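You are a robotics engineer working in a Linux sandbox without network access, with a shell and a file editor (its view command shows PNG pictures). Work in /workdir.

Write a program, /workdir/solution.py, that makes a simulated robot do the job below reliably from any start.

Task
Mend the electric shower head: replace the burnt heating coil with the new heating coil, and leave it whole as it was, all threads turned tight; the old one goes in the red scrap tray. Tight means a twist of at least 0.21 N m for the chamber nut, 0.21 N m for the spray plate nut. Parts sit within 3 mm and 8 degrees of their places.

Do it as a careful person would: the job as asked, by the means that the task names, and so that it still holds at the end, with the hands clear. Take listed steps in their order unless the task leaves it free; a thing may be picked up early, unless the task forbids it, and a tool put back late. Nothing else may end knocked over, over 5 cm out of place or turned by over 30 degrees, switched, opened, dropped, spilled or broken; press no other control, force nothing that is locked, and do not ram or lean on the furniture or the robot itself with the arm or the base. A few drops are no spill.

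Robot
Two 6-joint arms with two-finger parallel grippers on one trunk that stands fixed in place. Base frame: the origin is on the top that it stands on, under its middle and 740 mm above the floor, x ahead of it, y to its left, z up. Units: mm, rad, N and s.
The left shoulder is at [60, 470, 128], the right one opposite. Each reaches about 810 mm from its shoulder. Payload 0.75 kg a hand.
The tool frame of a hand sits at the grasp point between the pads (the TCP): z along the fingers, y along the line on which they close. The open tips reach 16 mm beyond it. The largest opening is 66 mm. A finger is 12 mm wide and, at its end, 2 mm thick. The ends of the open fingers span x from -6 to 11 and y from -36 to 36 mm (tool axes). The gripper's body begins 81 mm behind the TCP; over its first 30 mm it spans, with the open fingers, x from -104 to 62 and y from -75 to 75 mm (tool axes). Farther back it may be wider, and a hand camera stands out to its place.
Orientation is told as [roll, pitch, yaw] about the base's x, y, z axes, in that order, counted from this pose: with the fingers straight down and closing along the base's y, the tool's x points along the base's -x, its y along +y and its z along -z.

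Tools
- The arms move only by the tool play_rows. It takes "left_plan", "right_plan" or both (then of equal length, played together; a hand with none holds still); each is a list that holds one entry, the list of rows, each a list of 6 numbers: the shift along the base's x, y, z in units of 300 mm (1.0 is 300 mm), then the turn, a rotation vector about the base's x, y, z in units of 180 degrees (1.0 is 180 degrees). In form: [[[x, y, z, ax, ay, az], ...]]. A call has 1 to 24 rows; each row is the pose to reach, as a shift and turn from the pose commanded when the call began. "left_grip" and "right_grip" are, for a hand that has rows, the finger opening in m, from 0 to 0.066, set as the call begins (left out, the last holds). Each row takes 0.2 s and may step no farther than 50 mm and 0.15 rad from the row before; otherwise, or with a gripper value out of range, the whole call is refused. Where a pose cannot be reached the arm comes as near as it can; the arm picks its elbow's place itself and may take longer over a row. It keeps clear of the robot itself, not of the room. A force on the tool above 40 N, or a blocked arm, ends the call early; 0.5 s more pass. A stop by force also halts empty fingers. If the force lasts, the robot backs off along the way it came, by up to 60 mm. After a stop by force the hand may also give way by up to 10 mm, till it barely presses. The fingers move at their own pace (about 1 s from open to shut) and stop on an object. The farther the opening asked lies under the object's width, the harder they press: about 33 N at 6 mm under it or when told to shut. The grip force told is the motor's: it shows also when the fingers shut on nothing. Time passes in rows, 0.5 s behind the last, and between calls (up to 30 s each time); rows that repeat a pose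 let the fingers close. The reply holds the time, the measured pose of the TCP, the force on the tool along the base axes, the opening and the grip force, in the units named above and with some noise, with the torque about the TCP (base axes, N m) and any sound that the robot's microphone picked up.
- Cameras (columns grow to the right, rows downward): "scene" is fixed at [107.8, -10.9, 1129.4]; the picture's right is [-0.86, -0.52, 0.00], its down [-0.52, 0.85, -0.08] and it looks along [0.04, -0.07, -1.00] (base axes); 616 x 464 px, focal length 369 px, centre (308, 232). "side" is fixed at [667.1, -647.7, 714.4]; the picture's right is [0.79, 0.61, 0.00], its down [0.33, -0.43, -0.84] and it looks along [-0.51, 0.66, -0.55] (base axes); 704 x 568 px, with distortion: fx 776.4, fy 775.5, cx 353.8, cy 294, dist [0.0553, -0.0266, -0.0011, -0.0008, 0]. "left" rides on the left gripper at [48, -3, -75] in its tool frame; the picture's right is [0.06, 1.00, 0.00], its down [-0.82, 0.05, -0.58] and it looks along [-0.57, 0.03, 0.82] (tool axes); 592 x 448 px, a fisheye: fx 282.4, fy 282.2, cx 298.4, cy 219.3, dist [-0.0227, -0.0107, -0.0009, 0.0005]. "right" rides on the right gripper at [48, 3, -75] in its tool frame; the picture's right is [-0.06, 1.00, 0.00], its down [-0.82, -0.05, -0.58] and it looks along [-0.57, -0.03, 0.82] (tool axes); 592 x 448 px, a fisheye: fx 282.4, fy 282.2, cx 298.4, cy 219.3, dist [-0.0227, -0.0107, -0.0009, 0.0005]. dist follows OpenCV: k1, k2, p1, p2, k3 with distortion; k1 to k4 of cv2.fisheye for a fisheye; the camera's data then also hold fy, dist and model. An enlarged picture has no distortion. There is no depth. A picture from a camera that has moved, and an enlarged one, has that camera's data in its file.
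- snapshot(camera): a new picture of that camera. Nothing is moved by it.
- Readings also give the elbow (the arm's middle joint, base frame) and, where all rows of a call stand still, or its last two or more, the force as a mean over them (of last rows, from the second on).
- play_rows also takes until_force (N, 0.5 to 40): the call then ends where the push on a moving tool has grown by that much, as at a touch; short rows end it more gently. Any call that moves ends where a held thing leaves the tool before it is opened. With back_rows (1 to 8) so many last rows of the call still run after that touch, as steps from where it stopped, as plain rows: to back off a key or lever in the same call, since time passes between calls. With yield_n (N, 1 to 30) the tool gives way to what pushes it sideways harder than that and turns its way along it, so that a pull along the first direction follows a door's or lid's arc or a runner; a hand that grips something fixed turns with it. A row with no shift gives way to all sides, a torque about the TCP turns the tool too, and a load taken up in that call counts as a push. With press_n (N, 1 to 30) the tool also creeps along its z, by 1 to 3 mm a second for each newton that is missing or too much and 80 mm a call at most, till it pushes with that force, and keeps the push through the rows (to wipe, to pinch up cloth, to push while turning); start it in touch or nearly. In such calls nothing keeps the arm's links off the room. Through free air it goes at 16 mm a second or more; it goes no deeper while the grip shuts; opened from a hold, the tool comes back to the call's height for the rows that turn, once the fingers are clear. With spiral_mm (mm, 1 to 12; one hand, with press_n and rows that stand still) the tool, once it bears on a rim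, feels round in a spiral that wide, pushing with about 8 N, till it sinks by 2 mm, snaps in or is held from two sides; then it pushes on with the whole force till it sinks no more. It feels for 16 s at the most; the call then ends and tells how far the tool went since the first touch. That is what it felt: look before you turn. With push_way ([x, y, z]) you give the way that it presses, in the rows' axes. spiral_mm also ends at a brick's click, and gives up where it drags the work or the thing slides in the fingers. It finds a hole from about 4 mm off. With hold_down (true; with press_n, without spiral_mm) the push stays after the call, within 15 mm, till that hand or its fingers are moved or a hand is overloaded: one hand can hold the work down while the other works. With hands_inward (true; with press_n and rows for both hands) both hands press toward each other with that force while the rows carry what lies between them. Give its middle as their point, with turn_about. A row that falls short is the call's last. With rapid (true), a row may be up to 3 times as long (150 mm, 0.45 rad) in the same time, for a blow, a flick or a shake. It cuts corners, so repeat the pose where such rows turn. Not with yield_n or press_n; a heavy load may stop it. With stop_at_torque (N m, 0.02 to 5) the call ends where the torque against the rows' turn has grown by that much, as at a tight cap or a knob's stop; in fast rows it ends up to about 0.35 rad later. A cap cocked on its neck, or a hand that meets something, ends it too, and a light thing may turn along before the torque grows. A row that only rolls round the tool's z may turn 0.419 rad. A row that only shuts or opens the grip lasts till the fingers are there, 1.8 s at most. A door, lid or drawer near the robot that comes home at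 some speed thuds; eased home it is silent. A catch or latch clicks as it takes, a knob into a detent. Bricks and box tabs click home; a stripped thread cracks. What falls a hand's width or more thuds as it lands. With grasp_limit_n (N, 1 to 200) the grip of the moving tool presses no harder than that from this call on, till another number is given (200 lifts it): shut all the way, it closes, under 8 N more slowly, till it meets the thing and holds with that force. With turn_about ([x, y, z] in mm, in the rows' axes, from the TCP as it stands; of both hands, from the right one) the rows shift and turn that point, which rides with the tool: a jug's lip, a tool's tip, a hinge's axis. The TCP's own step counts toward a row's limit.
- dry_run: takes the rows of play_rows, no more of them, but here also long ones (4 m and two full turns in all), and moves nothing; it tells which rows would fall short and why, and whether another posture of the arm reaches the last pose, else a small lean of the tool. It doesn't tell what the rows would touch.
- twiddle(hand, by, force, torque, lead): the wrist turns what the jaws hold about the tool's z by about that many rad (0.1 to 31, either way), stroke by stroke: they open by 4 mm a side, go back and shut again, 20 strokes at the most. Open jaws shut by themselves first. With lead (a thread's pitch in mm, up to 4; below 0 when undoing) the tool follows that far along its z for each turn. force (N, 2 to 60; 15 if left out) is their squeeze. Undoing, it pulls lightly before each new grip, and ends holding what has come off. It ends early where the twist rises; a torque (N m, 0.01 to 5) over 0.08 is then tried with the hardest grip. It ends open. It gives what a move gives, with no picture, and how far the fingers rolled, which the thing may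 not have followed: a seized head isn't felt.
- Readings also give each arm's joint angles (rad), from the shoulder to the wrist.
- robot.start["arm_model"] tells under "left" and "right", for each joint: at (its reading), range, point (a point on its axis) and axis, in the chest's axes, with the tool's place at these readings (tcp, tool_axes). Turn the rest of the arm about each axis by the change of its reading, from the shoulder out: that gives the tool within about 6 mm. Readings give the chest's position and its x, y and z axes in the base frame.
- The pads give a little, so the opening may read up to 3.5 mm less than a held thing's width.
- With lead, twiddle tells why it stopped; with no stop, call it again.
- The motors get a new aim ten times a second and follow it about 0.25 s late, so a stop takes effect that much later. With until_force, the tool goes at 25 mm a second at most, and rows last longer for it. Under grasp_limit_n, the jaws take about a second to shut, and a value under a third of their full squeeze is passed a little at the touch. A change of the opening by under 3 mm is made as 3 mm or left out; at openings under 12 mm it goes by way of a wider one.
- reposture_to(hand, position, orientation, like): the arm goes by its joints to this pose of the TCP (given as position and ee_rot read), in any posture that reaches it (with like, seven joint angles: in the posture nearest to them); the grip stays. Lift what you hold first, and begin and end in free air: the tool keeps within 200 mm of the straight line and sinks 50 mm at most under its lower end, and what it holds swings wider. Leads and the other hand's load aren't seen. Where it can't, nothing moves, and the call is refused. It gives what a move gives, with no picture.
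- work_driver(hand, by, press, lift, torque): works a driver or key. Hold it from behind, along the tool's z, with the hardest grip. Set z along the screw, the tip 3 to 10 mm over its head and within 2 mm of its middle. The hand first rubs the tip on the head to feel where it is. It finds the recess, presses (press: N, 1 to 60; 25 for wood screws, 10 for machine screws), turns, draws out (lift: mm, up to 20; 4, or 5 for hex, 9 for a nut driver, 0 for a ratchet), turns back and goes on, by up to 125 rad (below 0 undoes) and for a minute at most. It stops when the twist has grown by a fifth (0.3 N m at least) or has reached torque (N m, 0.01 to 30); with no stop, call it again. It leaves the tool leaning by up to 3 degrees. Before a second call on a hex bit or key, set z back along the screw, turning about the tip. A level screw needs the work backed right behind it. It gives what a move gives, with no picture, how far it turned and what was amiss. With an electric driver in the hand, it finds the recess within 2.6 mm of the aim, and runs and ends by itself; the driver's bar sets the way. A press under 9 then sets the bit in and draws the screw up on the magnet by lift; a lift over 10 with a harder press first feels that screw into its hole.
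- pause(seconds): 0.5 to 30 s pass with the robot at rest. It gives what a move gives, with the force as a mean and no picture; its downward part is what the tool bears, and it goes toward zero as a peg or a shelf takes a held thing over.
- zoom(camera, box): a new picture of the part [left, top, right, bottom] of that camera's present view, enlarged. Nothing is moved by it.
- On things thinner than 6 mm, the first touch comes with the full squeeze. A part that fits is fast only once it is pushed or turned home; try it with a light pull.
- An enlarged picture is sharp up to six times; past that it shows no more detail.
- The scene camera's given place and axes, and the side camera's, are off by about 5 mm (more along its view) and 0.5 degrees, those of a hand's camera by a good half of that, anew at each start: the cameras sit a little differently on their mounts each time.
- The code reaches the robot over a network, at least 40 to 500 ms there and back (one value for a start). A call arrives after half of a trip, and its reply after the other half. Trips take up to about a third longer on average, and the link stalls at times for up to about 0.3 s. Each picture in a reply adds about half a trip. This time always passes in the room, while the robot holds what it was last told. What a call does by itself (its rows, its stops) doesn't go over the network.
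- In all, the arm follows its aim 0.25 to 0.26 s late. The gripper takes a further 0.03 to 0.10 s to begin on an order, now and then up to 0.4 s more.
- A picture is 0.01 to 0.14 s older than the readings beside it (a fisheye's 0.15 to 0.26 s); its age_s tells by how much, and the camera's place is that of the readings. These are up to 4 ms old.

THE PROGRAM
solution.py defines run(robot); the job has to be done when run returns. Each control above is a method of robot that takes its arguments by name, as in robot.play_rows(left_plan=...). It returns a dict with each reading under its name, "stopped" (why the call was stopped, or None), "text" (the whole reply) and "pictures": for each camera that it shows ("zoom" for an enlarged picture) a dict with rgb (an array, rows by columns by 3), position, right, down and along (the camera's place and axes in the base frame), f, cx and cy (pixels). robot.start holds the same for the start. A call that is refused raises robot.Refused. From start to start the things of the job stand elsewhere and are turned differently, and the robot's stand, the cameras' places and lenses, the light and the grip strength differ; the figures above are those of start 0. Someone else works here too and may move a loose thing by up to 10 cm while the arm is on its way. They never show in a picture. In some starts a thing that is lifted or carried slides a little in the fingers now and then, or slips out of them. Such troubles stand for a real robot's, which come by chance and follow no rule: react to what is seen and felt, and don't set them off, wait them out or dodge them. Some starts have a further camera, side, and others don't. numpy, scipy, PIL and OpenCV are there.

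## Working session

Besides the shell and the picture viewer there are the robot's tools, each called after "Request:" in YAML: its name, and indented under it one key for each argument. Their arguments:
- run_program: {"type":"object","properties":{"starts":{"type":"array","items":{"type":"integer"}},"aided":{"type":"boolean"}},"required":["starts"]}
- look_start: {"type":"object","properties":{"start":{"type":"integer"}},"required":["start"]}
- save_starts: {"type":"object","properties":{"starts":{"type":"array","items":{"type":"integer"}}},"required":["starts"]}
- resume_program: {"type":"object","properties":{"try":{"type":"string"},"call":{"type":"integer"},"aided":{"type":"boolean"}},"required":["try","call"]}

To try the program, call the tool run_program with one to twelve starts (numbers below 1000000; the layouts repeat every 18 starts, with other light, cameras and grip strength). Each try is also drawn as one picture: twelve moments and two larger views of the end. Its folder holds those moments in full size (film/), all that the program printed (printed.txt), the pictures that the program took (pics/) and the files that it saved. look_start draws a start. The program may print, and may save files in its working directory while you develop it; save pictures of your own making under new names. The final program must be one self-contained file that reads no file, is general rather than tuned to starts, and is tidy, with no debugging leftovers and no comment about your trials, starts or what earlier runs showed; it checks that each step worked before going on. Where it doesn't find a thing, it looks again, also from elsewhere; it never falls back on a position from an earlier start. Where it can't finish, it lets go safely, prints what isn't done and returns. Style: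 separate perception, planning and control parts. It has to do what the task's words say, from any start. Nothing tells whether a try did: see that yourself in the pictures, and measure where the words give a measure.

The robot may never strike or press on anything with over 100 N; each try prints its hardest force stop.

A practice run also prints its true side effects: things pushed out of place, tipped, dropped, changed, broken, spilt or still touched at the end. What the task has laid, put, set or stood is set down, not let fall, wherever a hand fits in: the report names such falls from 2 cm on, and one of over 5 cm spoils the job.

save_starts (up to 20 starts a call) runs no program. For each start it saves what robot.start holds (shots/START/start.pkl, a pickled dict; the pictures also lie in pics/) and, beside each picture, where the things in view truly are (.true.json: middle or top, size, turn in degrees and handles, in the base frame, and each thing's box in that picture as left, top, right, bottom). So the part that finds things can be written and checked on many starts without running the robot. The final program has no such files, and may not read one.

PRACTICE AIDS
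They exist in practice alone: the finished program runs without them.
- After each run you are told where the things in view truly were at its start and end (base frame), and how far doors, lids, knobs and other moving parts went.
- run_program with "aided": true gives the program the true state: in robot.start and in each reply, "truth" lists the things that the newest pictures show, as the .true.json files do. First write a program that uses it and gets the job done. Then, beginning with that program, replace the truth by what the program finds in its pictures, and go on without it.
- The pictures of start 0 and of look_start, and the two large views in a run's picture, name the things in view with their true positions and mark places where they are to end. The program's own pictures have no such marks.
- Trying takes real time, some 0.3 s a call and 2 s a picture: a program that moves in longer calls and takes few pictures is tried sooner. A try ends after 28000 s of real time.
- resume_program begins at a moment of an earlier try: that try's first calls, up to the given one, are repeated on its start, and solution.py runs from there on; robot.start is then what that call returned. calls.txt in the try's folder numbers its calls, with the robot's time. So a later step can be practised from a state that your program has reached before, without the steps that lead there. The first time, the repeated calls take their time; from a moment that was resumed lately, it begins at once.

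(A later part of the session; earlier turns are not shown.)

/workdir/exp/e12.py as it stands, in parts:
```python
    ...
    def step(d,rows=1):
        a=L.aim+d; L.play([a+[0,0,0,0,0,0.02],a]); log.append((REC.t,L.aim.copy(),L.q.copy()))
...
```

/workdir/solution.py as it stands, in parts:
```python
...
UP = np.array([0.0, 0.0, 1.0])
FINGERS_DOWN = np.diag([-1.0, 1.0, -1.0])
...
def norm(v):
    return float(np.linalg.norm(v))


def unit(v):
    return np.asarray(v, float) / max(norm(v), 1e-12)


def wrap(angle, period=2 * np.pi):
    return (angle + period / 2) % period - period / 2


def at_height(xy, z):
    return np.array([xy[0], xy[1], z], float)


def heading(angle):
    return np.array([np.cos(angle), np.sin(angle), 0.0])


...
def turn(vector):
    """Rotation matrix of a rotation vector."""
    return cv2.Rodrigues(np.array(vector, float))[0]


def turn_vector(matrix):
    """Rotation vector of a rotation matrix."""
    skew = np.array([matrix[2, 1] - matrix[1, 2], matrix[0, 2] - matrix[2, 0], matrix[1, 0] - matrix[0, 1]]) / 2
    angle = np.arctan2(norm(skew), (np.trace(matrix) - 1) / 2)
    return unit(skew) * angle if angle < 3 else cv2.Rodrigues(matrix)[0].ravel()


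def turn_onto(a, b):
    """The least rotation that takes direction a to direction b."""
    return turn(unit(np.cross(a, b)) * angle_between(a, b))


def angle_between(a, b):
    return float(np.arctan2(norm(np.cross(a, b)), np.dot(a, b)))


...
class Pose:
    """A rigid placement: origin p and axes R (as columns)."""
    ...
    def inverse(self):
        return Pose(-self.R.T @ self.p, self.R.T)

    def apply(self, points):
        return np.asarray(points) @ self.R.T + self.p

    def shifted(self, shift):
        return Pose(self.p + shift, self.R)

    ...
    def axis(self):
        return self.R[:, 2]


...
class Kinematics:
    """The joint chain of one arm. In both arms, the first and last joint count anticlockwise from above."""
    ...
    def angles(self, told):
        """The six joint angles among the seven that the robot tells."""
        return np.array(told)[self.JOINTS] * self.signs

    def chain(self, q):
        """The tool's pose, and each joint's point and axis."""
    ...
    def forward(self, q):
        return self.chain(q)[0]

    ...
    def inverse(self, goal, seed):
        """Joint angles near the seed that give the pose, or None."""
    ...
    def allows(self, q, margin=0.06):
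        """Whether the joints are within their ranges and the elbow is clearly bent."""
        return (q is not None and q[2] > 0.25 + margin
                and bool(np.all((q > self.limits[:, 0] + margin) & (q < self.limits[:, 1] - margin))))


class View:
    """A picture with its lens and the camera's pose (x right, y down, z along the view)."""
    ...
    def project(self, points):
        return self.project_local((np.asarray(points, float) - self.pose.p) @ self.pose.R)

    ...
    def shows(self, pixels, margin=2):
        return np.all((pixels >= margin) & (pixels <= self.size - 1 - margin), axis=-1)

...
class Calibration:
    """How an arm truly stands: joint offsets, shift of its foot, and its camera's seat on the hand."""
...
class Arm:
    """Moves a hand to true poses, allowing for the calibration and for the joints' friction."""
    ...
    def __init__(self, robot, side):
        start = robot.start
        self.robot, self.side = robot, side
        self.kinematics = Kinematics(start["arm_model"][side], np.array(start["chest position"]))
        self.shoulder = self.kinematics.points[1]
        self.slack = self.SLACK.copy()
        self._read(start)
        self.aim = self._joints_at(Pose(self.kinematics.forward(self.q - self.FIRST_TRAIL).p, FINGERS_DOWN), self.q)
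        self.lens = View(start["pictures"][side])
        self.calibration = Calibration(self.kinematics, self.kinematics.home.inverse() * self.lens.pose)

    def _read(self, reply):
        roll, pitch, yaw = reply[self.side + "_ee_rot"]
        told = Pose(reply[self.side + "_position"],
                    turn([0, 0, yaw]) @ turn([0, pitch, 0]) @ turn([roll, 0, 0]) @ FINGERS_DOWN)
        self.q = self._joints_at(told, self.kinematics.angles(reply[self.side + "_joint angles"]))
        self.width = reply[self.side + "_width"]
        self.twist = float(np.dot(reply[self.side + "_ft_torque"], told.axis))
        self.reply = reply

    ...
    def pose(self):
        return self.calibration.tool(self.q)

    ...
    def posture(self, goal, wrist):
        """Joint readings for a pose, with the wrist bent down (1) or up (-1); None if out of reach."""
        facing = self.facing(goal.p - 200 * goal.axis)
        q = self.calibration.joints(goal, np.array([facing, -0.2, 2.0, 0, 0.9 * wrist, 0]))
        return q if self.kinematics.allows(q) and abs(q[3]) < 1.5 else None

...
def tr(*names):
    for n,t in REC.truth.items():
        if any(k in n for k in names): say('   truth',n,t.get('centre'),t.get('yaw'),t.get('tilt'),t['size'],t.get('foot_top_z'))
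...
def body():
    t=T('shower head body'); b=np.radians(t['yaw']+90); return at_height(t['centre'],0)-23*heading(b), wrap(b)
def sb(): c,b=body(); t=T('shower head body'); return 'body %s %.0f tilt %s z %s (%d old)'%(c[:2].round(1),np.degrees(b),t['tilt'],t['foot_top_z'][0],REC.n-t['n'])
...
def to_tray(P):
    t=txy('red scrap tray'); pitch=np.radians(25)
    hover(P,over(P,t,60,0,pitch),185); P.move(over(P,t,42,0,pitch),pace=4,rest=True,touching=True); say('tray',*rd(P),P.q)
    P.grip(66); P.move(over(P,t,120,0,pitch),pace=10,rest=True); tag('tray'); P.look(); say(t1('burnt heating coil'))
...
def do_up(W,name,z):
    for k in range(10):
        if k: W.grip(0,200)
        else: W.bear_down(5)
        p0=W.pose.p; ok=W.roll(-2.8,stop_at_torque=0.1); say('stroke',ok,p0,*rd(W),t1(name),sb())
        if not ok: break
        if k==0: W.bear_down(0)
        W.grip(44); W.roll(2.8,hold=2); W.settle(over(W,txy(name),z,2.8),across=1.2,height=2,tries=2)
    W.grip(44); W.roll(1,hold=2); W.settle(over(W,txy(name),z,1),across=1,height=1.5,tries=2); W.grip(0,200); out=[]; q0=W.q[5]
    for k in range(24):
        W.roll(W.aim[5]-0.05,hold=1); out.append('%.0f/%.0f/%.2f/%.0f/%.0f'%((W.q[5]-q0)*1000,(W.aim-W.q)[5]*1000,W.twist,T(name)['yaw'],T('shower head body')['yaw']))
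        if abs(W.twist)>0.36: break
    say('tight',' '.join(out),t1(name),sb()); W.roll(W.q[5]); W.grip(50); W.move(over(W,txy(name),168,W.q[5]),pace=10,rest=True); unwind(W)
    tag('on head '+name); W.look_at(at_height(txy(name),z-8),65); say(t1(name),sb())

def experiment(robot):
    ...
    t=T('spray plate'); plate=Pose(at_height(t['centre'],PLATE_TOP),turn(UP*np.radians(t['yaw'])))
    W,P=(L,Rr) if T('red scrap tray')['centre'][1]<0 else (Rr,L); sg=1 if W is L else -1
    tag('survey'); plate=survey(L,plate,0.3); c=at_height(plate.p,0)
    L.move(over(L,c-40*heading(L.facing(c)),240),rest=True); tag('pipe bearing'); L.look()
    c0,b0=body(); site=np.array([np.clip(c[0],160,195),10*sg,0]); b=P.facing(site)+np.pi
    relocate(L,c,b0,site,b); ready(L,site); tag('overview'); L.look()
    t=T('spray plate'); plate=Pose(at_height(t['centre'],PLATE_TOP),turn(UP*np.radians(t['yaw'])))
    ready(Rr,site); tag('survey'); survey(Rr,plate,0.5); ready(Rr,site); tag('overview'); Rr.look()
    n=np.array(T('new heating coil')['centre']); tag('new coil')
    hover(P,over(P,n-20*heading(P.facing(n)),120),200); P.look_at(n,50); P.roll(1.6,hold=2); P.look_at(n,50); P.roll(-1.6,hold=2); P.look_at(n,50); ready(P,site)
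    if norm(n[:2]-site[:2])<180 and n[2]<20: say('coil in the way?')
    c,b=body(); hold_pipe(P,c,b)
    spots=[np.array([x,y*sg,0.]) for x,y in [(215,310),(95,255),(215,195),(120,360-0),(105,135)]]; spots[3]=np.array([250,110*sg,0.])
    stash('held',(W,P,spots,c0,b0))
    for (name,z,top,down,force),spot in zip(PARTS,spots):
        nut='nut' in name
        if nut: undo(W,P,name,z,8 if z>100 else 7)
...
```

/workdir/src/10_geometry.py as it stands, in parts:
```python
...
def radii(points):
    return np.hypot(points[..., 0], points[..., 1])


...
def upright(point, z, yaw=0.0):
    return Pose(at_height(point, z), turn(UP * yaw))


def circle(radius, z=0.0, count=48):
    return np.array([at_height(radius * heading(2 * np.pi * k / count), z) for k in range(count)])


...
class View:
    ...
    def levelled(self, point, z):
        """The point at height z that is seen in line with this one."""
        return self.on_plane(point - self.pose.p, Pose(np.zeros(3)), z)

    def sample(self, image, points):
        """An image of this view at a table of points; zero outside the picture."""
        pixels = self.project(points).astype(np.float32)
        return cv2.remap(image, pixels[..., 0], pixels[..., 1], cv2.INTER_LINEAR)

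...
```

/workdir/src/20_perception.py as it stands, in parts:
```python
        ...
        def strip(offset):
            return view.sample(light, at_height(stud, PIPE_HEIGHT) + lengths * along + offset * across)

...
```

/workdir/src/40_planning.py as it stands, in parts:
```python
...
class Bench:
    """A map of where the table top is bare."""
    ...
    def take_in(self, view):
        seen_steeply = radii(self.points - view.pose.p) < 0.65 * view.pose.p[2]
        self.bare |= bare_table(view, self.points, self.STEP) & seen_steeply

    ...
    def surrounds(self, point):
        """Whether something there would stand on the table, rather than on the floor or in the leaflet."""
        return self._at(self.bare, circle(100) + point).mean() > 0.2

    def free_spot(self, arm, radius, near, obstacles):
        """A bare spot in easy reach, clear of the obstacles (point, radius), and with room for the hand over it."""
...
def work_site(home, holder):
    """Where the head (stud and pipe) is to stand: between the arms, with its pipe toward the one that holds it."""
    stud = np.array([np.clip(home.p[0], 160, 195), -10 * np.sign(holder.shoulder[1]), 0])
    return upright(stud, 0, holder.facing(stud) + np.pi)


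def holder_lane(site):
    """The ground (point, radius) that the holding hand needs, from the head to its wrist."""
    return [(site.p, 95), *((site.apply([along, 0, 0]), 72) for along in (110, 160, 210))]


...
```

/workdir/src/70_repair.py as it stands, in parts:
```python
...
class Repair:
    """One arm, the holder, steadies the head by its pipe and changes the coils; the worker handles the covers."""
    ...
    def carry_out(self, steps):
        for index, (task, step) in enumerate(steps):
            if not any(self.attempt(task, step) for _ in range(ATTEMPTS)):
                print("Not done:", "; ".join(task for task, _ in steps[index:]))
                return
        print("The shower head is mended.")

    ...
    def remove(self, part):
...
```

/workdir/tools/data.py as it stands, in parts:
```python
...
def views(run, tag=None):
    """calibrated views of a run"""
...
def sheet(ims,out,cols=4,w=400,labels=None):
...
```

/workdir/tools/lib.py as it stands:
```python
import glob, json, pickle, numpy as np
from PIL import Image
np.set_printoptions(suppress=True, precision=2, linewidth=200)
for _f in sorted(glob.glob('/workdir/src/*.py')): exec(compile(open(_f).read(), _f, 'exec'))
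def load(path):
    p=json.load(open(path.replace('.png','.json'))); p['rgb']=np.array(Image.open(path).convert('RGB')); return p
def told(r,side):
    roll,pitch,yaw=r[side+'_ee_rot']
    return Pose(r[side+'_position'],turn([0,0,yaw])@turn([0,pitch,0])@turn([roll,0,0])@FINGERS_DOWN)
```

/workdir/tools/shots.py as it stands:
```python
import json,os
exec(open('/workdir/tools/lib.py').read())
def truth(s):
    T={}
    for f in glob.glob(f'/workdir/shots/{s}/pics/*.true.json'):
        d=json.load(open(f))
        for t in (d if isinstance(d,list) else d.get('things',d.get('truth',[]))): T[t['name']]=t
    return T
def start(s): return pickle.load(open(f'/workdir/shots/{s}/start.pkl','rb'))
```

```bash
cd /workdir && mkdir -p dev && cat > dev/dev.py <<'E'


# ---- development logging
import pickle as _pk, traceback as _tb, io as _io, base64 as _b64, zlib as _zl, functools as _ft, time as _time
np.set_printoptions(suppress=True, precision=1, linewidth=250)
STATE_B64 = None
FIRST, LAST, EXTRA = 0, 99, None
VIEWS = {}; STACK = []
NAMES = {BODY: 'shower head body', OLD_COIL: 'burnt heating coil', NEW_COIL: 'new heating coil', CHAMBER: 'heating chamber',
         CHAMBER_NUT: 'chamber nut', BOWL: 'spreader bowl', PLATE: 'spray plate', PLATE_NUT: 'spray plate nut'}
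def _s(x):
    if isinstance(x, Pose): return '<%.1f %.1f %.1f y%.0f t%.1f>' % (*x.p, np.degrees(x.yaw), np.degrees(min(x.tilt, np.pi - x.tilt) if abs(x.axis[2]) > 0.9 else x.tilt))
    if isinstance(x, Part): return x.name
    if isinstance(x, Arm): return x.side[0].upper()
    if isinstance(x, View): return 'view'
    if isinstance(x, (float, np.floating)): return '%.3g' % x if abs(x) < 10 else '%.1f' % x
    if isinstance(x, np.ndarray): return '[' + ' '.join('%.1f' % v for v in x.ravel()[:8]) + ']'
    if isinstance(x, (list, tuple)): return '(' + ','.join(map(_s, x[:4])) + ')'
    if isinstance(x, (Repair, Lookout)): return ''
    return str(x)[:40]
def _t(part):
    t = REC.truth.get(NAMES.get(part, part))
    if not t: return ''
    c = np.array(t['centre'], float)
    if part is BODY: c = c - 23 * heading(np.radians(t['yaw'] + 90))
    return '{%s %.0f %.0f %s y%.0f t%s%s}' % (t['name'].split()[-1] if part not in (OLD_COIL, NEW_COIL) else t['name'].split()[0], c[0], c[1], '-'.join('%.0f' % z for z in t['foot_top_z']),
        wrap(t['yaw'] + 90 * (part is BODY), 360), t['tilt'], '' if t['n'] == REC.n else ' old%d' % (REC.n - t['n']))
def _arm(a): return '%s@%s w%.0f' % (a.side[0].upper(), _s(a.pose), a.width)
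def _trace(owner, name, after=None, enter=False):
    f = getattr(owner, name) if owner else globals()[name]
    @_ft.wraps(f)
    def g(*a, **k):
        head = name + '(' + ' '.join(filter(None, [*map(_s, a), *('%s=%s' % (x, _s(y)) for x, y in k.items())])) + ')'
        if enter: say('>' + head)
        STACK.append(name); t0 = _time.process_time()
        try: r = f(*a, **k)
        except Trouble as e:
            STACK.pop(); say('!' + name, e); raise
        STACK.pop(); dt = _time.process_time() - t0
        if after is not False: say(name if enter else head, '' if r is None else '= ' + _s(r), after(*a) if after else '', 'cpu%.0f' % dt if dt > 2 and not owner else '')
        return r
    if owner: setattr(owner, name, g)
    else: globals()[name] = g
_trace(None, 'find_part', lambda v, p, *a: _t(p))
for _n in ('find_tip', 'find_pipe', 'find_heads'): _trace(None, _n, lambda *a: _t(BODY))
for _n in ('find_places', 'fit_coil'): _trace(None, _n, lambda *a: _t(NEW_COIL))
_trace(None, 'find_tray', lambda *a: _t('red scrap tray'))
_trace(Bench, 'free_spot')
_trace(Arm, 'reach', lambda a, g, *r: 'miss %s' % _s(a.pose.p - g.p))
_trace(Arm, 'clasp', lambda a, *r: _arm(a) + ' ' + _t(BODY))
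_trace(Arm, 'bear_down', lambda a, *r: _arm(a) + ' f' + _s(np.array(REC.last[a.side + '_force'])) + ' ' + a.heard[-8:] + _t(BODY))
_trace(Arm, 'reach_from_side', lambda a, *r: 'q' + _s(a.q))
_trace(Arm, 'restate_aim', lambda a: _arm(a))
_trace(Arm, 'let_go', lambda a: _arm(a))
_trace(Lookout, 'calibrate', lambda s, a, *r: _s(s.head) + ' q%s foot%s cam%s' % (_s(a.calibration.errors[:6] * 1000), _s(a.calibration.errors[6:9]), _s(a.calibration.errors[12:])) + _t(BODY))
_trace(Repair, 'carry_head', lambda s, *r: _s(s.seen.head) + _t(BODY), True)
_trace(Repair, 'comes_free', lambda s, a: _arm(a) + _t(BODY))
_trace(Repair, 'set_down', lambda s, a, *r: _arm(a), True)
_trace(Repair, 'thread_on', lambda s, a: _arm(a), True)
_trace(Repair, 'wind_back', lambda s, *r: _arm(s.worker) + _t(BODY) + ''.join(_t(p) for p in (PLATE_NUT, CHAMBER_NUT) if REC.truth.get(NAMES[p], {}).get('n') == REC.n))
_trace(Repair, 'turns_tight', lambda s, nut, *r: ' '.join('%.0f' % (100 * t) for t in TWISTS[-34:]) + _t(nut) + _t(BODY))
_trace(Repair, 'unload', None, True)
_fit = Calibration.fit
def _logged_fit(self, sightings, *a):
    r = _fit(self, sightings, *a); say('fit', len(sightings), len(sightings[-1][2]), _s(r)); return r
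Calibration.fit = _logged_fit
_nudge = Arm.nudge
def _logged_nudge(self, goal, point=np.zeros(3), *a, **k):
    before = self.pose.apply(point); _nudge(self, goal, point, *a, **k)
    if k.get('touching'): say('peck from', _s(before), 'to', _s(self.pose.apply(point)), 'goal', _s(goal.apply(point)), _t(self.load), _t(BODY))
Arm.nudge = _logged_nudge
TWISTS = []
_roll = Arm.roll
def _logged_roll(self, to, *a, **k):
    r = _roll(self, to, *a, **k)
    if STACK[-1:] == ['turns_tight']: TWISTS.append(-self.twist)
    elif 'stop_at_torque' in k or k.get('grip') == 0: TWISTS.clear(); say('stroke', r, _arm(self), 'q6 %.2f tw %.2f' % (self.q[5], self.twist), _t(BODY))
    return r
Arm.roll = _logged_roll
_look = Arm.look
def _logged_look(self, box=None):
    v = _look(self, box)
    VIEWS[REC.n] = dict(tag=REC.task + ' / ' + ' '.join(STACK), side=self.side, zoom=box is not None, pose=(v.pose.p, v.pose.R), tool=(self.pose.p, self.pose.R), opening=self.width,
                        truth={k: t for k, t in REC.truth.items() if t['n'] == REC.n})
    return v
Arm.look = _logged_look
class _Rec:
    def __init__(s, robot):
        s._r = robot; s.start = s.last = robot.start; s.Refused = robot.Refused; s.log = []; s.n = 0; s.f = open('trace.txt', 'w'); s.truth = {}; s.t = robot.start.get('time_s', 0); s.task = ''
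        s._truth(robot.start)
    def _truth(s, r):
        for t in r.get('truth') or []: s.truth[t['name']] = dict(t, n=s.n)
    def say(s, *a):
        print(f'[{s.n} {s.t:.0f}s]', *[x for x in a if not (isinstance(x, str) and x == '')], file=s.f, flush=True)
    def __getattr__(s, name):
        if name.startswith('__'): raise AttributeError(name)
        def f(**kw):
            try:
                r = getattr(s._r, name)(**kw)
            except s.Refused as e:
                s.say('  <%s> REFUSED' % name, str(e)[:300]); raise
            s.n += 1; s._truth(r); s.t = r.get('time_s', s.t)
            if 'left_force' in r: s.last = r
            pics = {k: {a: b for a, b in p.items() if a != 'rgb'} for k, p in r.get('pictures', {}).items()}
            s.log.append((s.n, name, kw, {**{k: v for k, v in r.items() if k != 'pictures'}, 'pictures': pics}))
            x = [l for l in r['text'].split('\n') if l and not l.startswith(('left_', 'right_', 'chest', 'time_s', 'left joints', 'right joints', 'taken', 'stops so far', 'stopped')) and 'it has an f' not in l]
            if x or r['stopped']: s.say('  <%s>' % name, (r['stopped'] or '').split('; the commanded')[0], str(x)[:200] if x else '', '/'.join(STACK))
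            return r
        return f
    def dump(s):
        _pk.dump(VIEWS, open('views.pkl', 'wb'))
        _pk.dump(dict(log=s.log, start={k: v for k, v in s.start.items() if k != 'pictures'}), open('log.pkl', 'wb'))
class _P(_pk.Pickler):
    def persistent_id(s, o):
        if o is REC: return 'REC'
        if isinstance(o, type) and globals().get(o.__name__) is o and o.__module__ == Pose.__module__: return 'cls:' + o.__name__
        if isinstance(o, Part): return 'cls:' + next(k for k in ('BODY', 'OLD_COIL', 'NEW_COIL', 'CHAMBER', 'CHAMBER_NUT', 'BOWL', 'PLATE', 'PLATE_NUT') if globals()[k] is o)
        if isinstance(o, np.ndarray) and o.size > 150000: return 'none'
        if isinstance(o, np.ndarray) and o.shape == Bench().points.shape: return 'grid'
class _U(_pk.Unpickler):
    def persistent_load(s, i):
        return REC if i == 'REC' else None if i == 'none' else Bench().points if i == 'grid' else globals()[i[4:]]
def stash(label, obj):
    with open(f'state_{REC.n:04d}_{label}.pkl', 'wb') as f: _P(f).dump((REC.n, REC.truth, obj))
def restore():
    REC.n, truth, obj = _U(_io.BytesIO(_zl.decompress(_b64.b64decode(STATE_B64)))).load()
    REC.truth = {**truth, **REC.truth}
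    return obj
def run(robot):
    global say, REC
    REC = _Rec(robot); say = REC.say
    try:
        repair = restore() if STATE_B64 else Repair(REC)
        def logged(index, task, step):
            def f():
                REC.task = task; say('=====', index, task); del STACK[:]
                try: step()
                except Trouble as e: say('##### TROUBLE', e); raise
                stash('step%d' % (index + 1), repair)
            return task, f
        steps = [logged(i, *s) for i, s in enumerate(repair.steps())][FIRST:LAST]
        repair.carry_out(steps + ([logged(98, 'extra', lambda: EXTRA(repair))] if EXTRA else []))
        say('end cpu %.0f' % _time.process_time())
    except Exception:
        say(_tb.format_exc()[-1500:]); print(_tb.format_exc().strip().split('\n')[-1])
    finally:
        REC.dump()
E
cat > build.sh <<'E'
#!/bin/bash
# build.sh final | build.sh dev ["python settings"] [state.pkl]
cd /workdir
if [ "$1" = final ]; then cat src/*.py > solution.py; else
cat src/*.py dev/dev.py > solution.py; echo "$2" >> solution.py
if [ -n "$3" ]; then python3 -c "
import sys,zlib,base64
print('STATE_B64 = %r' % base64.b64encode(zlib.compress(open('$3','rb').read())).decode())" >> solution.py; fi; fi
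python3 -c "import ast;ast.parse(open('solution.py').read())"
E
cat > tools/tr.sh <<'E'
#!/bin/bash
# tr.sh run from to [width] [grep pattern]
f=/workdir/runs/$1/trace.txt; [ -f $f ] || f=$1/trace.txt
awk -v a=$2 -v b=$3 '{n=substr($1,2)+0; if(n>=a&&n<=b)print}' $f | grep -E "${5:-.}" | sed -E 's/ +/ /g; s/^\[([0-9]+) [0-9]+s\]/\1/; s/([0-9])\.0([]>,) ])/\1\2/g' | cut -c1-${4:-230}
E
cat > dev/mock.py <<'E'
"""mock.py start [fault ...]: a crude kinematic stand-in for the robot, with perception from the true state."""
import sys, os, glob, json, pickle, numpy as np
S = int(sys.argv[1]); FAULTS = sys.argv[2:]
os.makedirs(f'/tmp/mock/{S}', exist_ok=True); os.chdir(f'/tmp/mock/{S}')
for f in glob.glob('state_*'): os.remove(f)
for _f in sorted(glob.glob('/workdir/src/*.py')): exec(compile(open(_f).read(), _f, 'exec'))
rng = np.random.default_rng(S)
START = pickle.load(open(f'/workdir/shots/{S}/start.pkl', 'rb')); TR = {}
for f in glob.glob(f'/workdir/shots/{S}/pics/*.true.json'):
    d = json.load(open(f))
    for t in (d if isinstance(d, list) else d.get('things', d.get('truth', []))): TR[t['name']] = t
t = TR['shower head body']; b = np.radians(t['yaw'] + 90)
class W:
    head = upright(np.array(t['centre']) - 23 * heading(b), 0, b); home = head
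    on = {p: p.top for p in (*COVERS, OLD_COIL)}  # top heights on the stud
    off = {}; held = {}; fast = True; tight = {}
    tray = upright(TR['red scrap tray']['centre'], 0, np.radians(TR['red scrap tray']['yaw'] + 90 * (TR['red scrap tray']['size'][1] > TR['red scrap tray']['size'][0])))
t = TR['new heating coil']; ax = turn(heading(np.radians(t['yaw'])) * np.radians(t['tilt'])) @ UP
W.off[NEW_COIL] = Pose(np.array(t['centre']) + 20 * ax, turn_onto(UP, ax))
def pose_of(part):
    if part is BODY: return W.head * upright([0, 0], 52)
    if part in W.on: return W.head * upright([0, 0], W.on[part])
    if part in W.off: return W.off[part]
    for a in R.arms.values():
        if a.part is part: return a.pose * a.rel
def box(x, y, z, n=(3, 3, 3)): return np.stack(np.meshgrid(*[np.linspace(*r, k) for r, k in zip((x, y, z), n)]), -1).reshape(-1, 3)
HAND = np.vstack([box((-30, 30), (-75, 75), (-111, -81), (3, 9, 2)), box((-112, -61), (-25, 25), (-135, -96)), box((36, 60), (-14, 14), (-87, -63)), box((-40, 40), (-35, 35), (-200, -111), (3, 3, 4))])
class MArm:
    def __init__(s, side):
        s.side = side; s.k = Kinematics(START['arm_model'][side], np.array(START['chest position'])); s.q = s.k.zero.copy(); s.aim = s.q - Arm.SLACK.mean(0)
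        s.width = s.order = 66.0; s.part = None; s.grips = None; s.twist = 0; s.mount = s.k.home.inverse() * View(START['pictures'][side]).pose; s.pose = s.k.forward(s.q); s.pulls = 0
    def points(s):
        _, P, _ = s.k.chain(s.q)
        return s.pose.apply(HAND), np.vstack([np.linspace(P[1], P[2], 8), np.linspace(P[2], P[4], 8)])
class Refused(Exception): pass
GAPS = {}
def note(what, gap):
    if gap < GAPS.get(what, (1e9,))[0]: GAPS[what] = (round(float(gap)), REC.n, REC.task)
def cyl(points, c, r, top): return np.maximum(radii(points - c) - r, points[:, 2] - top).min()
def clearances(a):
    hand, links = a.points(); oh, ol = R.arms['left' if a.side == 'right' else 'right'].points()
    tips = a.pose.apply(box((-6, 6), (-a.width / 2 - 3, a.width / 2 + 3), (-60, 14), (2, 2, 4)))
    note('hand-pole', cyl(hand, np.zeros(3), 22, 1200)); note('hand-table', hand[:, 2].min()); note('tips-table', tips[:, 2].min())
    note('hand-hand', cKDTree(oh).query(np.vstack([hand, tips]))[0].min()); note('hand-links', cKDTree(ol).query(hand)[0].min() - 35)
    note('hand-head', min(cyl(hand, W.head.p, 60, W.on.get(PLATE, W.on.get(BOWL, 52))), cyl(hand, W.head.p, 15, 130)))
    for p, x in W.off.items():
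        note('hand-parked', cyl(hand, x.p, p.radius, x.p[2]))
        if radii(a.pose.p - x.p) > 30: note('tips-parked', cyl(tips, x.p, p.radius, x.p[2]))
        if isinstance(a.part, Part): note('load-parked', max(radii(pose_of(a.part).p - x.p) - p.radius - a.part.radius, pose_of(a.part).p[2] - a.part.height - x.p[2]))
        if a.grips == 'head': note('head-parked', radii(W.head.p - x.p) - 60 - p.radius); note('pipe-parked', radii(W.head.apply([106, 0, 0]) - x.p) - 13 - p.radius)
    if a.grips == 'head':
        for l in (0, 80, 106): note('carried-pole', radii(W.head.apply([l, 0, 0])) - (60 if l == 0 else 13) - 35)
    if radii(a.pose.p - W.head.p) > 75 and a.grips != 'pipe': note('tips-head', cyl(tips, W.head.p, 60, W.on.get(PLATE, W.on.get(BOWL, 52))))
    note('q5', abs(a.q[4]) if a.pose.p[2] < 100 else 9); note('q6 margin*100', 100 * (3.05 - abs(a.q[5])))
class Robot:
    Refused = Refused; start = START
    def __init__(s): s.arms = {x: MArm(x) for x in ('left', 'right')}; s.t = 0; s.n = 0
    def reply(s, **k):
        r = dict(stopped=None, text='', time_s=s.t, pictures={}); s.t += 0.8; s.n += 1
        for x, a in s.arms.items():
            M = a.pose.R @ FINGERS_DOWN
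            r.update({x + '_position': a.pose.p.round(1).tolist(), x + '_ee_rot': np.round([np.arctan2(M[2, 1], M[2, 2]), -np.arcsin(M[2, 0]), np.arctan2(M[1, 0], M[0, 0])], 3).tolist(), x + '_force': [0, 0, 0],
                      x + '_joint angles': np.insert(a.q * a.k.signs, 2, 0).round(3).tolist(), x + '_width': a.width, x + '_ft_torque': (a.twist * a.pose.axis).tolist()})
        return {**r, **k}
    def release(s, a):
        if a.grips == 'head': W.head = upright(W.head.p, 0, W.head.yaw)
        if a.part:
            p, x = a.part, pose_of(a.part); a.part = None
            if radii(x.p - W.head.p) < 5 and x.p[2] - p.mouth < STUD_TIP: W.on[p] = p.top + p.thread + (p is NEW_COIL); say('  (mock) on the stud', p.name, 'falls %.0f' % (x.p[2] - W.on[p]))
            else:
                ax = UP if x.tilt < 0.6 else unit(at_height(x.axis, 0)); mid = x.apply([0, 0, -p.height / 2]); floor = 4 * (radii(mid - W.tray.p) < 50)
                z = floor + (p.height / 2 if ax is UP else p.radius); W.off[p] = Pose(at_height(mid, z) + ax * p.height / 2, turn_onto(UP, ax)); say('  (mock) on the table', p.name, 'falls %.0f tilt %.0f' % (mid[2] - z, np.degrees(x.tilt)))
        a.grips = None
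    def close(s, a):
        if a.grips or a.part: return
        p, a.width = a.pose.p, 0.0
        if norm(p - W.head.apply([96, 0, 36])) < 10: a.grips, a.width = 'pipe', 24
        elif radii(p - W.head.p) < 10 and a.pose.axis[2] > -0.5 and abs(p[2] - 117) < 8: a.grips, a.width = 'stud', 5
        elif radii(p - W.head.p) < 8 and W.on.get(PLATE_NUT, 0) and not any(o.grips == 'pipe' for o in s.arms.values()): a.grips, a.width, a.rel = 'head', 27, a.pose.inverse() * W.head
        else:
            for part in sorted([*W.on, *W.off], key=lambda part: -pose_of(part).p[2]):
                x = pose_of(part); local = x.inverse().apply(p)
                if radii(local) < 7 and -25 < local[2] < 14:
                    a.width = part.width - 1
                    if part in W.on and (part.thread and W.on[part] <= part.top + part.thread or part in (OLD_COIL, NEW_COIL) and W.fast): a.grips = part; a.z0 = a.k.forward(a.aim).p[2]
                    else: s.pick(a, part)
                    break
    def pick(s, a, part):
        a.rel = a.pose.inverse() * pose_of(part); a.part, a.grips = part, None; W.on.pop(part, None); W.off.pop(part, None)
    def go(s, a, aim, opts):
        before, q0 = a.pose, a.q; a.aim = aim; a.q = np.clip(a.q, aim + Arm.SLACK[0], aim + Arm.SLACK[1]); a.pose = a.k.forward(a.q); a.twist = 0.05 * np.sign(a.q[5] - q0[5]); out = {}
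        if a.grips == 'head': W.head = a.pose * a.rel
        if isinstance(a.grips, Part) and a.grips.thread:
            n = a.grips; z = W.on[n] + (a.q[5] - q0[5]) / 2 / np.pi; W.on[n] = min(max(z, n.top), n.top + n.thread)
            if z < n.top:
                W.tight[n] = min(W.tight.get(n, 0) + 0.05, 0.5); a.twist = -0.05 - W.tight[n]
                if 'stop_at_torque' in opts: out['stopped'] = 'the torque grew'
            if a.pose.p[2] > n.top + n.thread + n.hold + 6 and W.on[n] >= n.top + n.thread - 0.01: s.pick(a, n); a.rel = a.pose.inverse() * upright(W.head.p, a.pose.p[2] - n.hold)
        if a.grips is OLD_COIL and a.k.forward(aim).p[2] > a.z0 + 12: W.fast = False; out['heard'] = 'pop'
        if abs(a.width - 19) < 1 and NEW_COIL in W.on and not W.fast and a.k.forward(aim).p[2] < 65: W.fast = True; W.on[NEW_COIL] = 65; out['heard'] = 'snap'
        clearances(a)
        return out
    def play_rows(s, **k):
        out = {}
        for x, a in s.arms.items():
            if x + '_plan' not in k: continue
            rows = k[x + '_plan'][0]; origin = last = a.k.forward(a.aim)
            assert 1 <= len(rows) <= 24; json.dumps(k)
            if x + '_grip' in k:
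                a.order = k[x + '_grip'] * 1000
                if a.order < 1: s.close(a)
                else: s.release(a); a.width = a.order
            for i, r in enumerate(rows):
                P = Pose(origin.p + 300 * np.array(r[:3]), turn(np.pi * np.array(r[3:])) @ origin.R); v = turn_vector(P.R @ last.R.T)
                assert norm(P.p - last.p) <= 50 and (norm(v) <= 0.15 or norm(v) <= 0.419 and angle_between(P.axis, last.axis) < 1e-3 and norm(P.p - last.p) < 1), ('row too long', norm(P.p - last.p), norm(v))
                q = a.k.inverse(P, a.aim); last = P
                if not a.k.allows(q, -0.0): say('  (mock) OUT OF REACH', P.p, q); out['text'] = 'out of reach'; break
                if np.abs(q - a.aim).max() > 0.45: say('  (mock) JOINT JUMP', q - a.aim)
                out.update(s.go(a, q, k)); s.t += 0.2
                for f in FAULTS:
                    kind, _, n = f.partition('@')
                    if int(n) <= s.n and i == len(rows) // 2:
                        if kind == 'stop': out['stopped'] = 'force'
                        elif kind == 'slip' and a.part: s.release(a); a.width = 0; out['stopped'] = 'the held thing has left'
                        elif kind == 'move' and W.off:
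                            p = list(W.off)[rng.integers(len(W.off))]; W.off[p] = W.off[p].shifted(80 * heading(rng.uniform(-3, 3)))
                        elif kind == 'head': W.head = W.head.shifted(70 * heading(rng.uniform(-1, 1)))
                        else: continue
                        FAULTS.remove(f); say('  (mock) FAULT', f)
                if out.get('stopped'): a.aim = a.q; break
        return s.reply(**out)
    def reposture_to(s, hand, position, orientation, like):
        a = s.arms[hand]; r, p, y = orientation
        s.go(a, a.k.inverse(Pose(position, turn([0, 0, y]) @ turn([0, p, 0]) @ turn([r, 0, 0]) @ FINGERS_DOWN), a.k.angles(like)), {}); s.t += 1
        return s.reply()
    def picture(s, camera):
        p = dict(START['pictures'][camera])
        if camera != 'scene': c = s.arms[camera].pose * s.arms[camera].mount; p.update(position=c.p, right=c.R[:, 0], down=c.R[:, 1], along=c.R[:, 2])
        return p
    def snapshot(s, camera): return dict(stopped=None, text='', pictures={camera: s.picture(camera)})
    def zoom(s, camera, box):
        assert 0 <= box[0] < box[2] <= 592 and 0 <= box[1] < box[3] <= 448, box
        p = s.picture(camera); p['model'] = 'fisheye'; k = min(6, 512 / max(box[2] - box[0], box[3] - box[1]))
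        p.update(f=p['f'] * k, fy=p['fy'] * k, cx=(p['cx'] - box[0]) * k, cy=(p['cy'] - box[1]) * k, rgb=np.zeros((int((box[3] - box[1]) * k), int((box[2] - box[0]) * k), 3), np.uint8))
        return dict(stopped=None, text='', pictures={'zoom': p})
def sees(view, p): return bool(view.shows(view.project(p)))
def covered(part): return part in W.on and any(W.on.get(p) for p in {CHAMBER_NUT: [BOWL], CHAMBER: [BOWL], BOWL: [PLATE]}.get(part, [CHAMBER] * (part in (OLD_COIL, NEW_COIL)))) or part is BODY and BOWL in W.on
def find_part(view, part, guess, reach, rise=0.0, tilt=0.005):
    x = pose_of(part)
    if covered(part) or not sees(view, x.p) or radii(view.levelled(x.p, guess.p[2]) - guess.p) > reach + 1 or abs(x.p[2] - guess.p[2]) > rise + 8 or x.tilt > 0.3: return None
    return x.shifted(rng.normal(0, 0.2, 3))
def match_holes(view, holes, guess, reach):
    x = find_part(view, PLATE, guess, reach)
    if x: x = pose_of(PLATE); return x, holes.points, view.project(x.apply(holes.points))
def find_tip(view, guess): return at_height(W.head.p, STUD_TIP) if PLATE_NUT not in W.on else None
def find_heads(view, *a): return [W.head.p + rng.normal(0, 4, 3) * [1, 1, 0]] * sees(view, W.head.p)
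def find_pipe(views, stud): return W.head.yaw if sees(views[0], W.head.apply([100, 0, 30])) else None
def find_tray(view, *a): return W.tray if all(sees(view, p) for p in W.tray.apply(circle(70, 25, 8))) else None
def find_places(view, part, *a): return [at_height(W.off[part].apply([0, 0, -20]), 20)] if part in W.off and sees(view, W.off[part].p) else []
def fit_coil(views, middle): return W.off[NEW_COIL] if NEW_COIL in W.off and radii(W.off[NEW_COIL].apply([0, 0, -20]) - middle) < 30 else None
_bare = bare_table
def bare_table(view, points, step):
    if view.pose.p[2] > 900:
        return _bare(view, points, step) & (radii(points - W.head.p) > 70)
    return np.zeros(points.shape[:2], bool)
exec(compile(open('/workdir/dev/dev.py').read(), '/workdir/dev/dev.py', 'exec'))
exec(os.environ.get('SET', ''))
R = Robot(); run(R)
print(S, 'calls', REC.n, 't %.0f' % R.t, 'home miss %.0f' % radii(W.head.p - W.home.p), 'on', len(W.on), 'off', [p.name for p in W.off], 'tight', list(W.tight.values()))
print('   ', {k: v[:2] for k, v in GAPS.items() if v[0] < 15 and k not in ('q5',)})
E
time python3 dev/mock.py 3; tail -20 /tmp/mock/3/trace.txt
```

```text
While trying to find the shower head and the scrap tray: the shower head isn't to be seen
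While trying to find the shower head and the scrap tray: the shower head isn't to be seen
While trying to find the shower head and the scrap tray: the shower head isn't to be seen
While trying to stand the new coil ready: there is no free spot on the table
While trying to stand the new coil ready: there is no free spot on the table
While trying to stand the new coil ready: there is no free spot on the table
While trying to stand the new coil ready: there is no free spot on the table
Not done: stand the new coil ready; take off the spray plate nut; take off the spray plate; take off the spreader bowl; take off the chamber nut; take off the chamber; put the burnt coil in the scrap tray; fit the new coil; put the chamber back; put the chamber nut back; tighten the chamber nut; put the spreader bowl back; put the spray plate back; put the spray plate nut back; tighten the spray plate nut; put the head back in its place
3 calls 636 t 1120 home miss 185 on 6 off ['new coil'] tight []
    {'hand-pole': (11, 66)}
[622 1091s] ##### TROUBLE there is no free spot on the table
[622 1091s] >unload(L)
[622 1091s] unload
[622 1091s] let_go(L) L@<299.7 469.9 320.0 y-180 t0.0> w66
[622 1091s] >unload(R)
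[622 1091s] unload
[622 1091s] let_go(R) R@<300.0 -470.2 320.0 y180 t0.0> w66
[622 1091s] ===== 2 stand the new coil ready
[622 1091s] let_go(L) L@<299.7 469.9 320.0 y-180 t0.0> w66
[628 1102s] fit_coil((view,view) [74.0 -270.0 29.0]) = <74.0 -270.0 49.0 y0 t0.0>
[628 1102s] !free_spot there is no free spot on the table
[636 1120s] !free_spot there is no free spot on the table
[636 1120s] ##### TROUBLE there is no free spot on the table
[636 1120s] >unload(L)
[636 1120s] unload
[636 1120s] let_go(L) L@<299.7 469.9 320.0 y-180 t0.0> w66
[636 1120s] >unload(R)
[636 1120s] unload
[636 1120s] let_go(R) R@<300.0 -470.0 320.0 y180 t0.0> w66
[636 1120s] end cpu 31
real	0m18.194s
user	0m30.950s
sys	0m0.112s
```

```bash
cd /workdir && tools/tr.sh /tmp/mock/3 0 110 | head -60; cat tools/t_wide.py | head -60
```

```text
0 ===== 0 find the shower head and the scrap tray
1 restate_aim(L) L@<288.9 302.2 310.6 y180 t0.7> w66
3 restate_aim(R) R@<300.6 -469.5 325 y-180 t0.7> w66
5 find_tray(view [150 0 0] 420) = <235 -245 0 y-95 t0>
6 find_heads(view [150 0 0] 380) = ([51.8 140 0])
6 find_pipe((view) [51.8 140 0]) = -0.227
9 find_part(view spray plate <51.8 140 116 y0 t0> 50) = <43.5 150.1 116 y-13 t0>
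9 fit 1 84 (<48 148.1 116 y-12 t0>,0.00682)
12 find_part(view spray plate <48 148.1 116 y-12 t0> 25) = <43.2 150.1 115.8 y-13 t0>
12 fit 2 84 (<48.2 146.3 116 y-13 t0>,0.147)
16 find_part(view spray plate <48.2 146.3 116 y-13 t0> 25) = <44.3 150.2 115.9 y-13 t0>
16 fit 3 84 (<43.3 139.1 116 y-32 t0>,0.466)
19 find_part(view spray plate <43.3 139.1 116 y-32 t0> 25) = <43.5 150 115.8 y-13 t0>
19 fit 4 84 (<59 148.2 116 y-39 t0>,4.71)
21 find_part(view spray plate <59 148.2 116 y-39 t0> 25) = <43.5 150.3 116 y-13 t0>
21 fit 5 84 (<59.8 104.7 116 y-15 t0>,6.87)
23 find_part(view spray plate <59.8 104.7 116 y-15 t0> 25)
25 find_part(view spray plate <59.8 104.7 116 y-15 t0> 25)
25 calibrate(L doubt=10) = False <51.8 140 0 y-13 t0> q[0 0 0 0 0 0] foot[0 0 0] cam[0 0 0]
29 find_heads(view [150 0 0] 380) = ([47.4 149.4 0])
29 find_pipe((view) [47.4 149.4 0]) = -0.227
31 find_part(view spray plate <47.4 149.4 116 y0 t0> 50) = <43.9 150.3 115.9 y-13 t0>
31 fit 1 84 (<45.6 150 116 y-13 t0>,0.00134)
34 find_part(view spray plate <45.6 150 116 y-13 t0> 25) = <43.6 150.3 116.4 y-13 t0>
34 fit 2 84 (<45.7 149 116 y-13 t0>,0.0644)
38 find_part(view spray plate <45.7 149 116 y-13 t0> 25) = <43.5 150.1 116.2 y-13 t0>
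38 fit 3 84 (<44.4 143.6 116 y-19 t0>,0.158)
41 find_part(view spray plate <44.4 143.6 116 y-19 t0> 25) = <43.4 150.1 116.2 y-13 t0>
41 fit 4 84 (<51.7 143.5 116 y-22 t0>,1.35)
43 find_part(view spray plate <51.7 143.5 116 y-22 t0> 25) = <43.7 150.2 116.1 y-13 t0>
43 fit 5 84 (<41.3 115.9 116 y-13 t0>,3.43)
45 find_part(view spray plate <41.3 115.9 116 y-13 t0> 25)
47 find_part(view spray plate <41.3 115.9 116 y-13 t0> 25)
47 calibrate(L doubt=10) = False <47.4 149.4 0 y-13 t0> q[0 0 0 0 0 0] foot[0 0 0] cam[0 0 0]
52 find_heads(view [150 0 0] 380) = ([32.3 154.3 0])
52 find_pipe((view) [32.3 154.3 0]) = -0.227
54 find_part(view spray plate <32.3 154.3 116 y0 t0> 50) = <43.3 150.2 116.1 y-13 t0>
54 fit 1 84 (<37.6 151.1 116 y-14 t0>,0.00413)
57 find_part(view spray plate <37.6 151.1 116 y-14 t0> 25) = <43.5 150 116 y-13 t0>
57 fit 2 84 (<37.3 153.4 116 y-13 t0>,0.186)
61 find_part(view spray plate <37.3 153.4 116 y-13 t0> 25) = <43.6 150.5 116.1 y-13 t0>
61 fit 3 84 (<37.9 161.8 116 y4 t0>,0.337)
64 find_part(view spray plate <37.9 161.8 116 y4 t0> 25) = <43.6 150.4 116 y-13 t0>
64 fit 4 84 (<29.1 176.7 116 y9 t0>,4.17)
66 find_part(view spray plate <29.1 176.7 116 y9 t0> 25)
68 find_part(view spray plate <29.1 176.7 116 y9 t0> 25)
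70 find_part(view spray plate <29.1 176.7 116 y9 t0> 25)
70 calibrate(L doubt=10) = False <32.3 154.3 0 y-13 t0> q[0 0 0 0 0 0] foot[0 0 0] cam[0 0 0]
74 find_heads(view [150 0 0] 380) = ([39.9 152.5 0])
74 find_pipe((view) [39.9 152.5 0]) = -0.227
76 find_part(view spray plate <39.9 152.5 116 y0 t0> 50) = <43.5 150 116 y-13 t0>
76 fit 1 84 (<41.6 150.7 116 y-13 t0>,0.00171)
79 find_part(view spray plate <41.6 150.7 116 y-13 t0> 25) = <43.1 150.3 116.1 y-13 t0>
79 fit 2 84 (<41.5 151.4 116 y-13 t0>,0.0626)
83 find_part(view spray plate <41.5 151.4 116 y-13 t0> 25) = <43.3 150.2 115.8 y-13 t0>
83 fit 3 84 (<42.2 155.7 116 y-7 t0>,0.125)
86 find_part(view spray plate <42.2 155.7 116 y-7 t0> 25) = <43.7 149.8 115.8 y-13 t0>
86 fit 4 84 (<35.8 155.4 116 y-3 t0>,1.38)
88 find_part(view spray plate <35.8 155.4 116 y-3 t0> 25) = <43.7 150.4 115.6 y-13 t0>
88 fit 5 84 (<39.9 126.1 116 y-14 t0>,3.83)
exec(open('/workdir/tools/shots.py').read()); exec(open('/workdir/tools/data.py').read().split('\n',1)[1])
import time
M=np.array([150.,0,0]); ims=[]
for s in range(36):
    T=truth(s); b=T['shower head body']; a=np.radians(b['yaw']+90); c=at_height(np.array(b['centre'])-23*heading(a),0)
    v=View(load(f'shots/{s}/pics/000_scene.png')); t0=time.time()
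    H=find_heads(v,M,380); tr=find_tray(v,M,420); C=find_places(v,NEW_COIL,M,420); n=np.array(T['new heating coil']['centre'])
    p=find_pipe([v],H[0]) if H else None
    print(s,[int(norm(h-c)) for h in H],'tray',tr and int(radii(tr.p-T['red scrap tray']['centre'])),'coil',[int(radii(x-n)) for x in C],'pipe',p and round(np.degrees(wrap(p-a))),'%.1f'%(time.time()-t0))
    G=square(420,4)+M; im=v.sample(v.rgb,G); f=bare_table(v,G,4); im[f]=im[f]*0.6+np.array([0,100,0]); ims.append(im)
sheet(ims,'v/a.png',9,211,[str(s) for s in range(36)])
for r in RUNS:
  for v in views(r,'overview'):
    G=square(420,4)+M; im=v.sample(v.rgb,G); f=bare_table(v,G,4); im[f]=im[f]*0.6+np.array([0,100,0]); ims.append(im)
    T=v.truth; b=T['shower head body']; a=np.radians(b['yaw']+90); c=at_height(np.array(b['centre'])-23*heading(a),0)
    H=find_heads(v,M,380); tr=find_tray(v,M,420); C=find_places(v,NEW_COIL,M,420); n=T.get('new heating coil',{'centre':[0,0,0]})['centre']
    print(r,v.side,[int(norm(h-c)) for h in H],'tray',tr and int(radii(tr.p-T['red scrap tray']['centre'])),'coil',[int(radii(x-n)) for x in C])
sheet(ims,'v/a.png',9,211,[str(s) for s in range(len(ims))])
```

```bash
cd /workdir && python3 - <<'E'
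s=open('dev/mock.py').read()
s=s.replace('''def sees(view, p): return bool(view.shows(view.project(p)))''','''_vi = View.__init__
def _init(s, picture): _vi(s, picture); s.true = s.pose
View.__init__ = _init
def believed(view, x): return view.pose * view.true.inverse() * x
def sees(view, p): return bool(view.shows(view.project(believed(view, Pose(p)).p)))''')
s=s.replace('''    if covered(part) or not sees(view, x.p) or radii''','''    if covered(part) or not sees(view, x.p): return None
    x = believed(view, x)
    if radii''')
s=s.replace("holes.points, view.project(x.apply(holes.points))","holes.points, view.project(believed(view, x).apply(holes.points))")
s=s.replace("return at_height(W.head.p, STUD_TIP) if","return view.levelled(believed(view, upright(W.head.p, STUD_TIP)).p, STUD_TIP) if")
open('dev/mock.py','w').write(s)
E
cat > tools/t_bench.py <<'E'
exec(open('/workdir/tools/shots.py').read()); exec(open('/workdir/tools/data.py').read().split('\n',1)[1])
class A:
    def __init__(s,y): s.shoulder=np.array([60,y,128.])
    facing=Arm.facing; over=Arm.over
ims=[]
for s in range(18):
    T=truth(s); b=T['shower head body']; a=np.radians(b['yaw']+90); c=at_height(np.array(b['centre'])-23*heading(a),0)
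    v=View(load(f'shots/{s}/pics/000_scene.png')); B=Bench(); B.take_in(v)
    tr=at_height(T['red scrap tray']['centre'],0); H=A(470*np.sign(tr[1])); Wk=A(-470*np.sign(tr[1])); site=work_site(upright(c,0,a),H); n=np.array(T['new heating coil']['centre'])
    print(s,'coil in lane frame',site.inverse().apply(n),'tray',site.inverse().apply(tr),'surr',B.surrounds(c),B.surrounds(n), 'coil reach %.0f'%radii(n-H.shoulder), [int(radii(x-n)) for x in find_places(v,NEW_COIL,BENCH_MIDDLE,BENCH_HALF) if B.surrounds(x)])
    im=v.sample(v.rgb,B.points); im[B.bare]=im[B.bare]*0.6+np.array([0,100,0]); im=cv2.resize(im,None,fx=2,fy=2)
    def circ(p,r,col): cv2.circle(im,tuple(np.round((p-B.points[0,0])[:2]/2).astype(int)),int(r/2),col,1)
    obs=[(tr,85),*holder_lane(site)]
    for p,r in obs: circ(p,r,(0,0,255))
    try: circ(B.free_spot(H,19,n,obs),19,(255,128,0))
    except Trouble: print('  no spot for the coil')
    for part in COVERS:
        try: p=B.free_spot(Wk,part.radius,(site.p+Wk.shoulder)/2,obs); obs.append((p,part.radius)); circ(p,part.radius,(255,0,255))
        except Trouble: print('  no spot for',part.name)
    ims.append(im[:, 20:330].transpose(1,0,2)[::-1,::-1])
sheet(ims,'v/a.png',4,422,[str(s) for s in range(18)])
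E
python3 tools/t_bench.py
```

```text
0 coil in lane frame [ 233.53 -104.12   29.  ] tray [312.8   92.78   0.  ] surr True True coil reach 285 [7]
1 coil in lane frame [261.39 -19.09  29.  ] tray [236.46 105.44   0.  ] surr True False coil reach 230 []
  no spot for the coil
2 coil in lane frame [346.64 -60.57  17.  ] tray [261.96 130.16   0.  ] surr True True coil reach 156 [5]
3 coil in lane frame [291.65 -27.09  29.  ] tray [234.34 125.43   0.  ] surr True True coil reach 200 [468, 4, 369]
  no spot for the coil
4 coil in lane frame [163.53 -69.1   29.  ] tray [208.6  106.79   0.  ] surr True True coil reach 334 [3]
5 coil in lane frame [315.27 -86.52  29.  ] tray [248.91  94.76   0.  ] surr True True coil reach 195 [10]
  no spot for spreader bowl
6 coil in lane frame [275.91 -93.7   25.  ] tray [258.25 152.88   0.  ] surr True False coil reach 234 []
7 coil in lane frame [ 244.12 -107.09   29.  ] tray [344.63  69.28   0.  ] surr True True coil reach 276 [16]
8 coil in lane frame [ 184.82 -107.57   25.  ] tray [223.25 139.46   0.  ] surr True True coil reach 324 [3]
9 coil in lane frame [235.9  -35.93  29.  ] tray [207.77 105.35   0.  ] surr True True coil reach 259 [9]
  no spot for the coil
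10 coil in lane frame [341.46 -50.42  29.  ] tray [269.75 112.38   0.  ] surr True True coil reach 157 [7]
11 coil in lane frame [284.31 -89.9   25.  ] tray [211.05 119.56   0.  ] surr True True coil reach 225 [5]
12 coil in lane frame [300.2  -86.95  29.  ] tray [202.52 142.7    0.  ] surr True True coil reach 212 [3, 605]
13 coil in lane frame [245.81 -82.64  29.  ] tray [323.75 102.16   0.  ] surr True True coil reach 266 [16]
14 coil in lane frame [259.27 -23.62  25.  ] tray [208.52 116.99   0.  ] surr True True coil reach 232 [5]
15 coil in lane frame [ 214.23 -106.55   29.  ] tray [228.02 106.75   0.  ] surr True True coil reach 296 [6]
16 coil in lane frame [256.41 -83.46  29.  ] tray [212.28 113.68   0.  ] surr True True coil reach 248 [10]
17 coil in lane frame [181.4  -19.85  17.  ] tray [330.97  83.51   0.  ] surr True True coil reach 318 [6]
```

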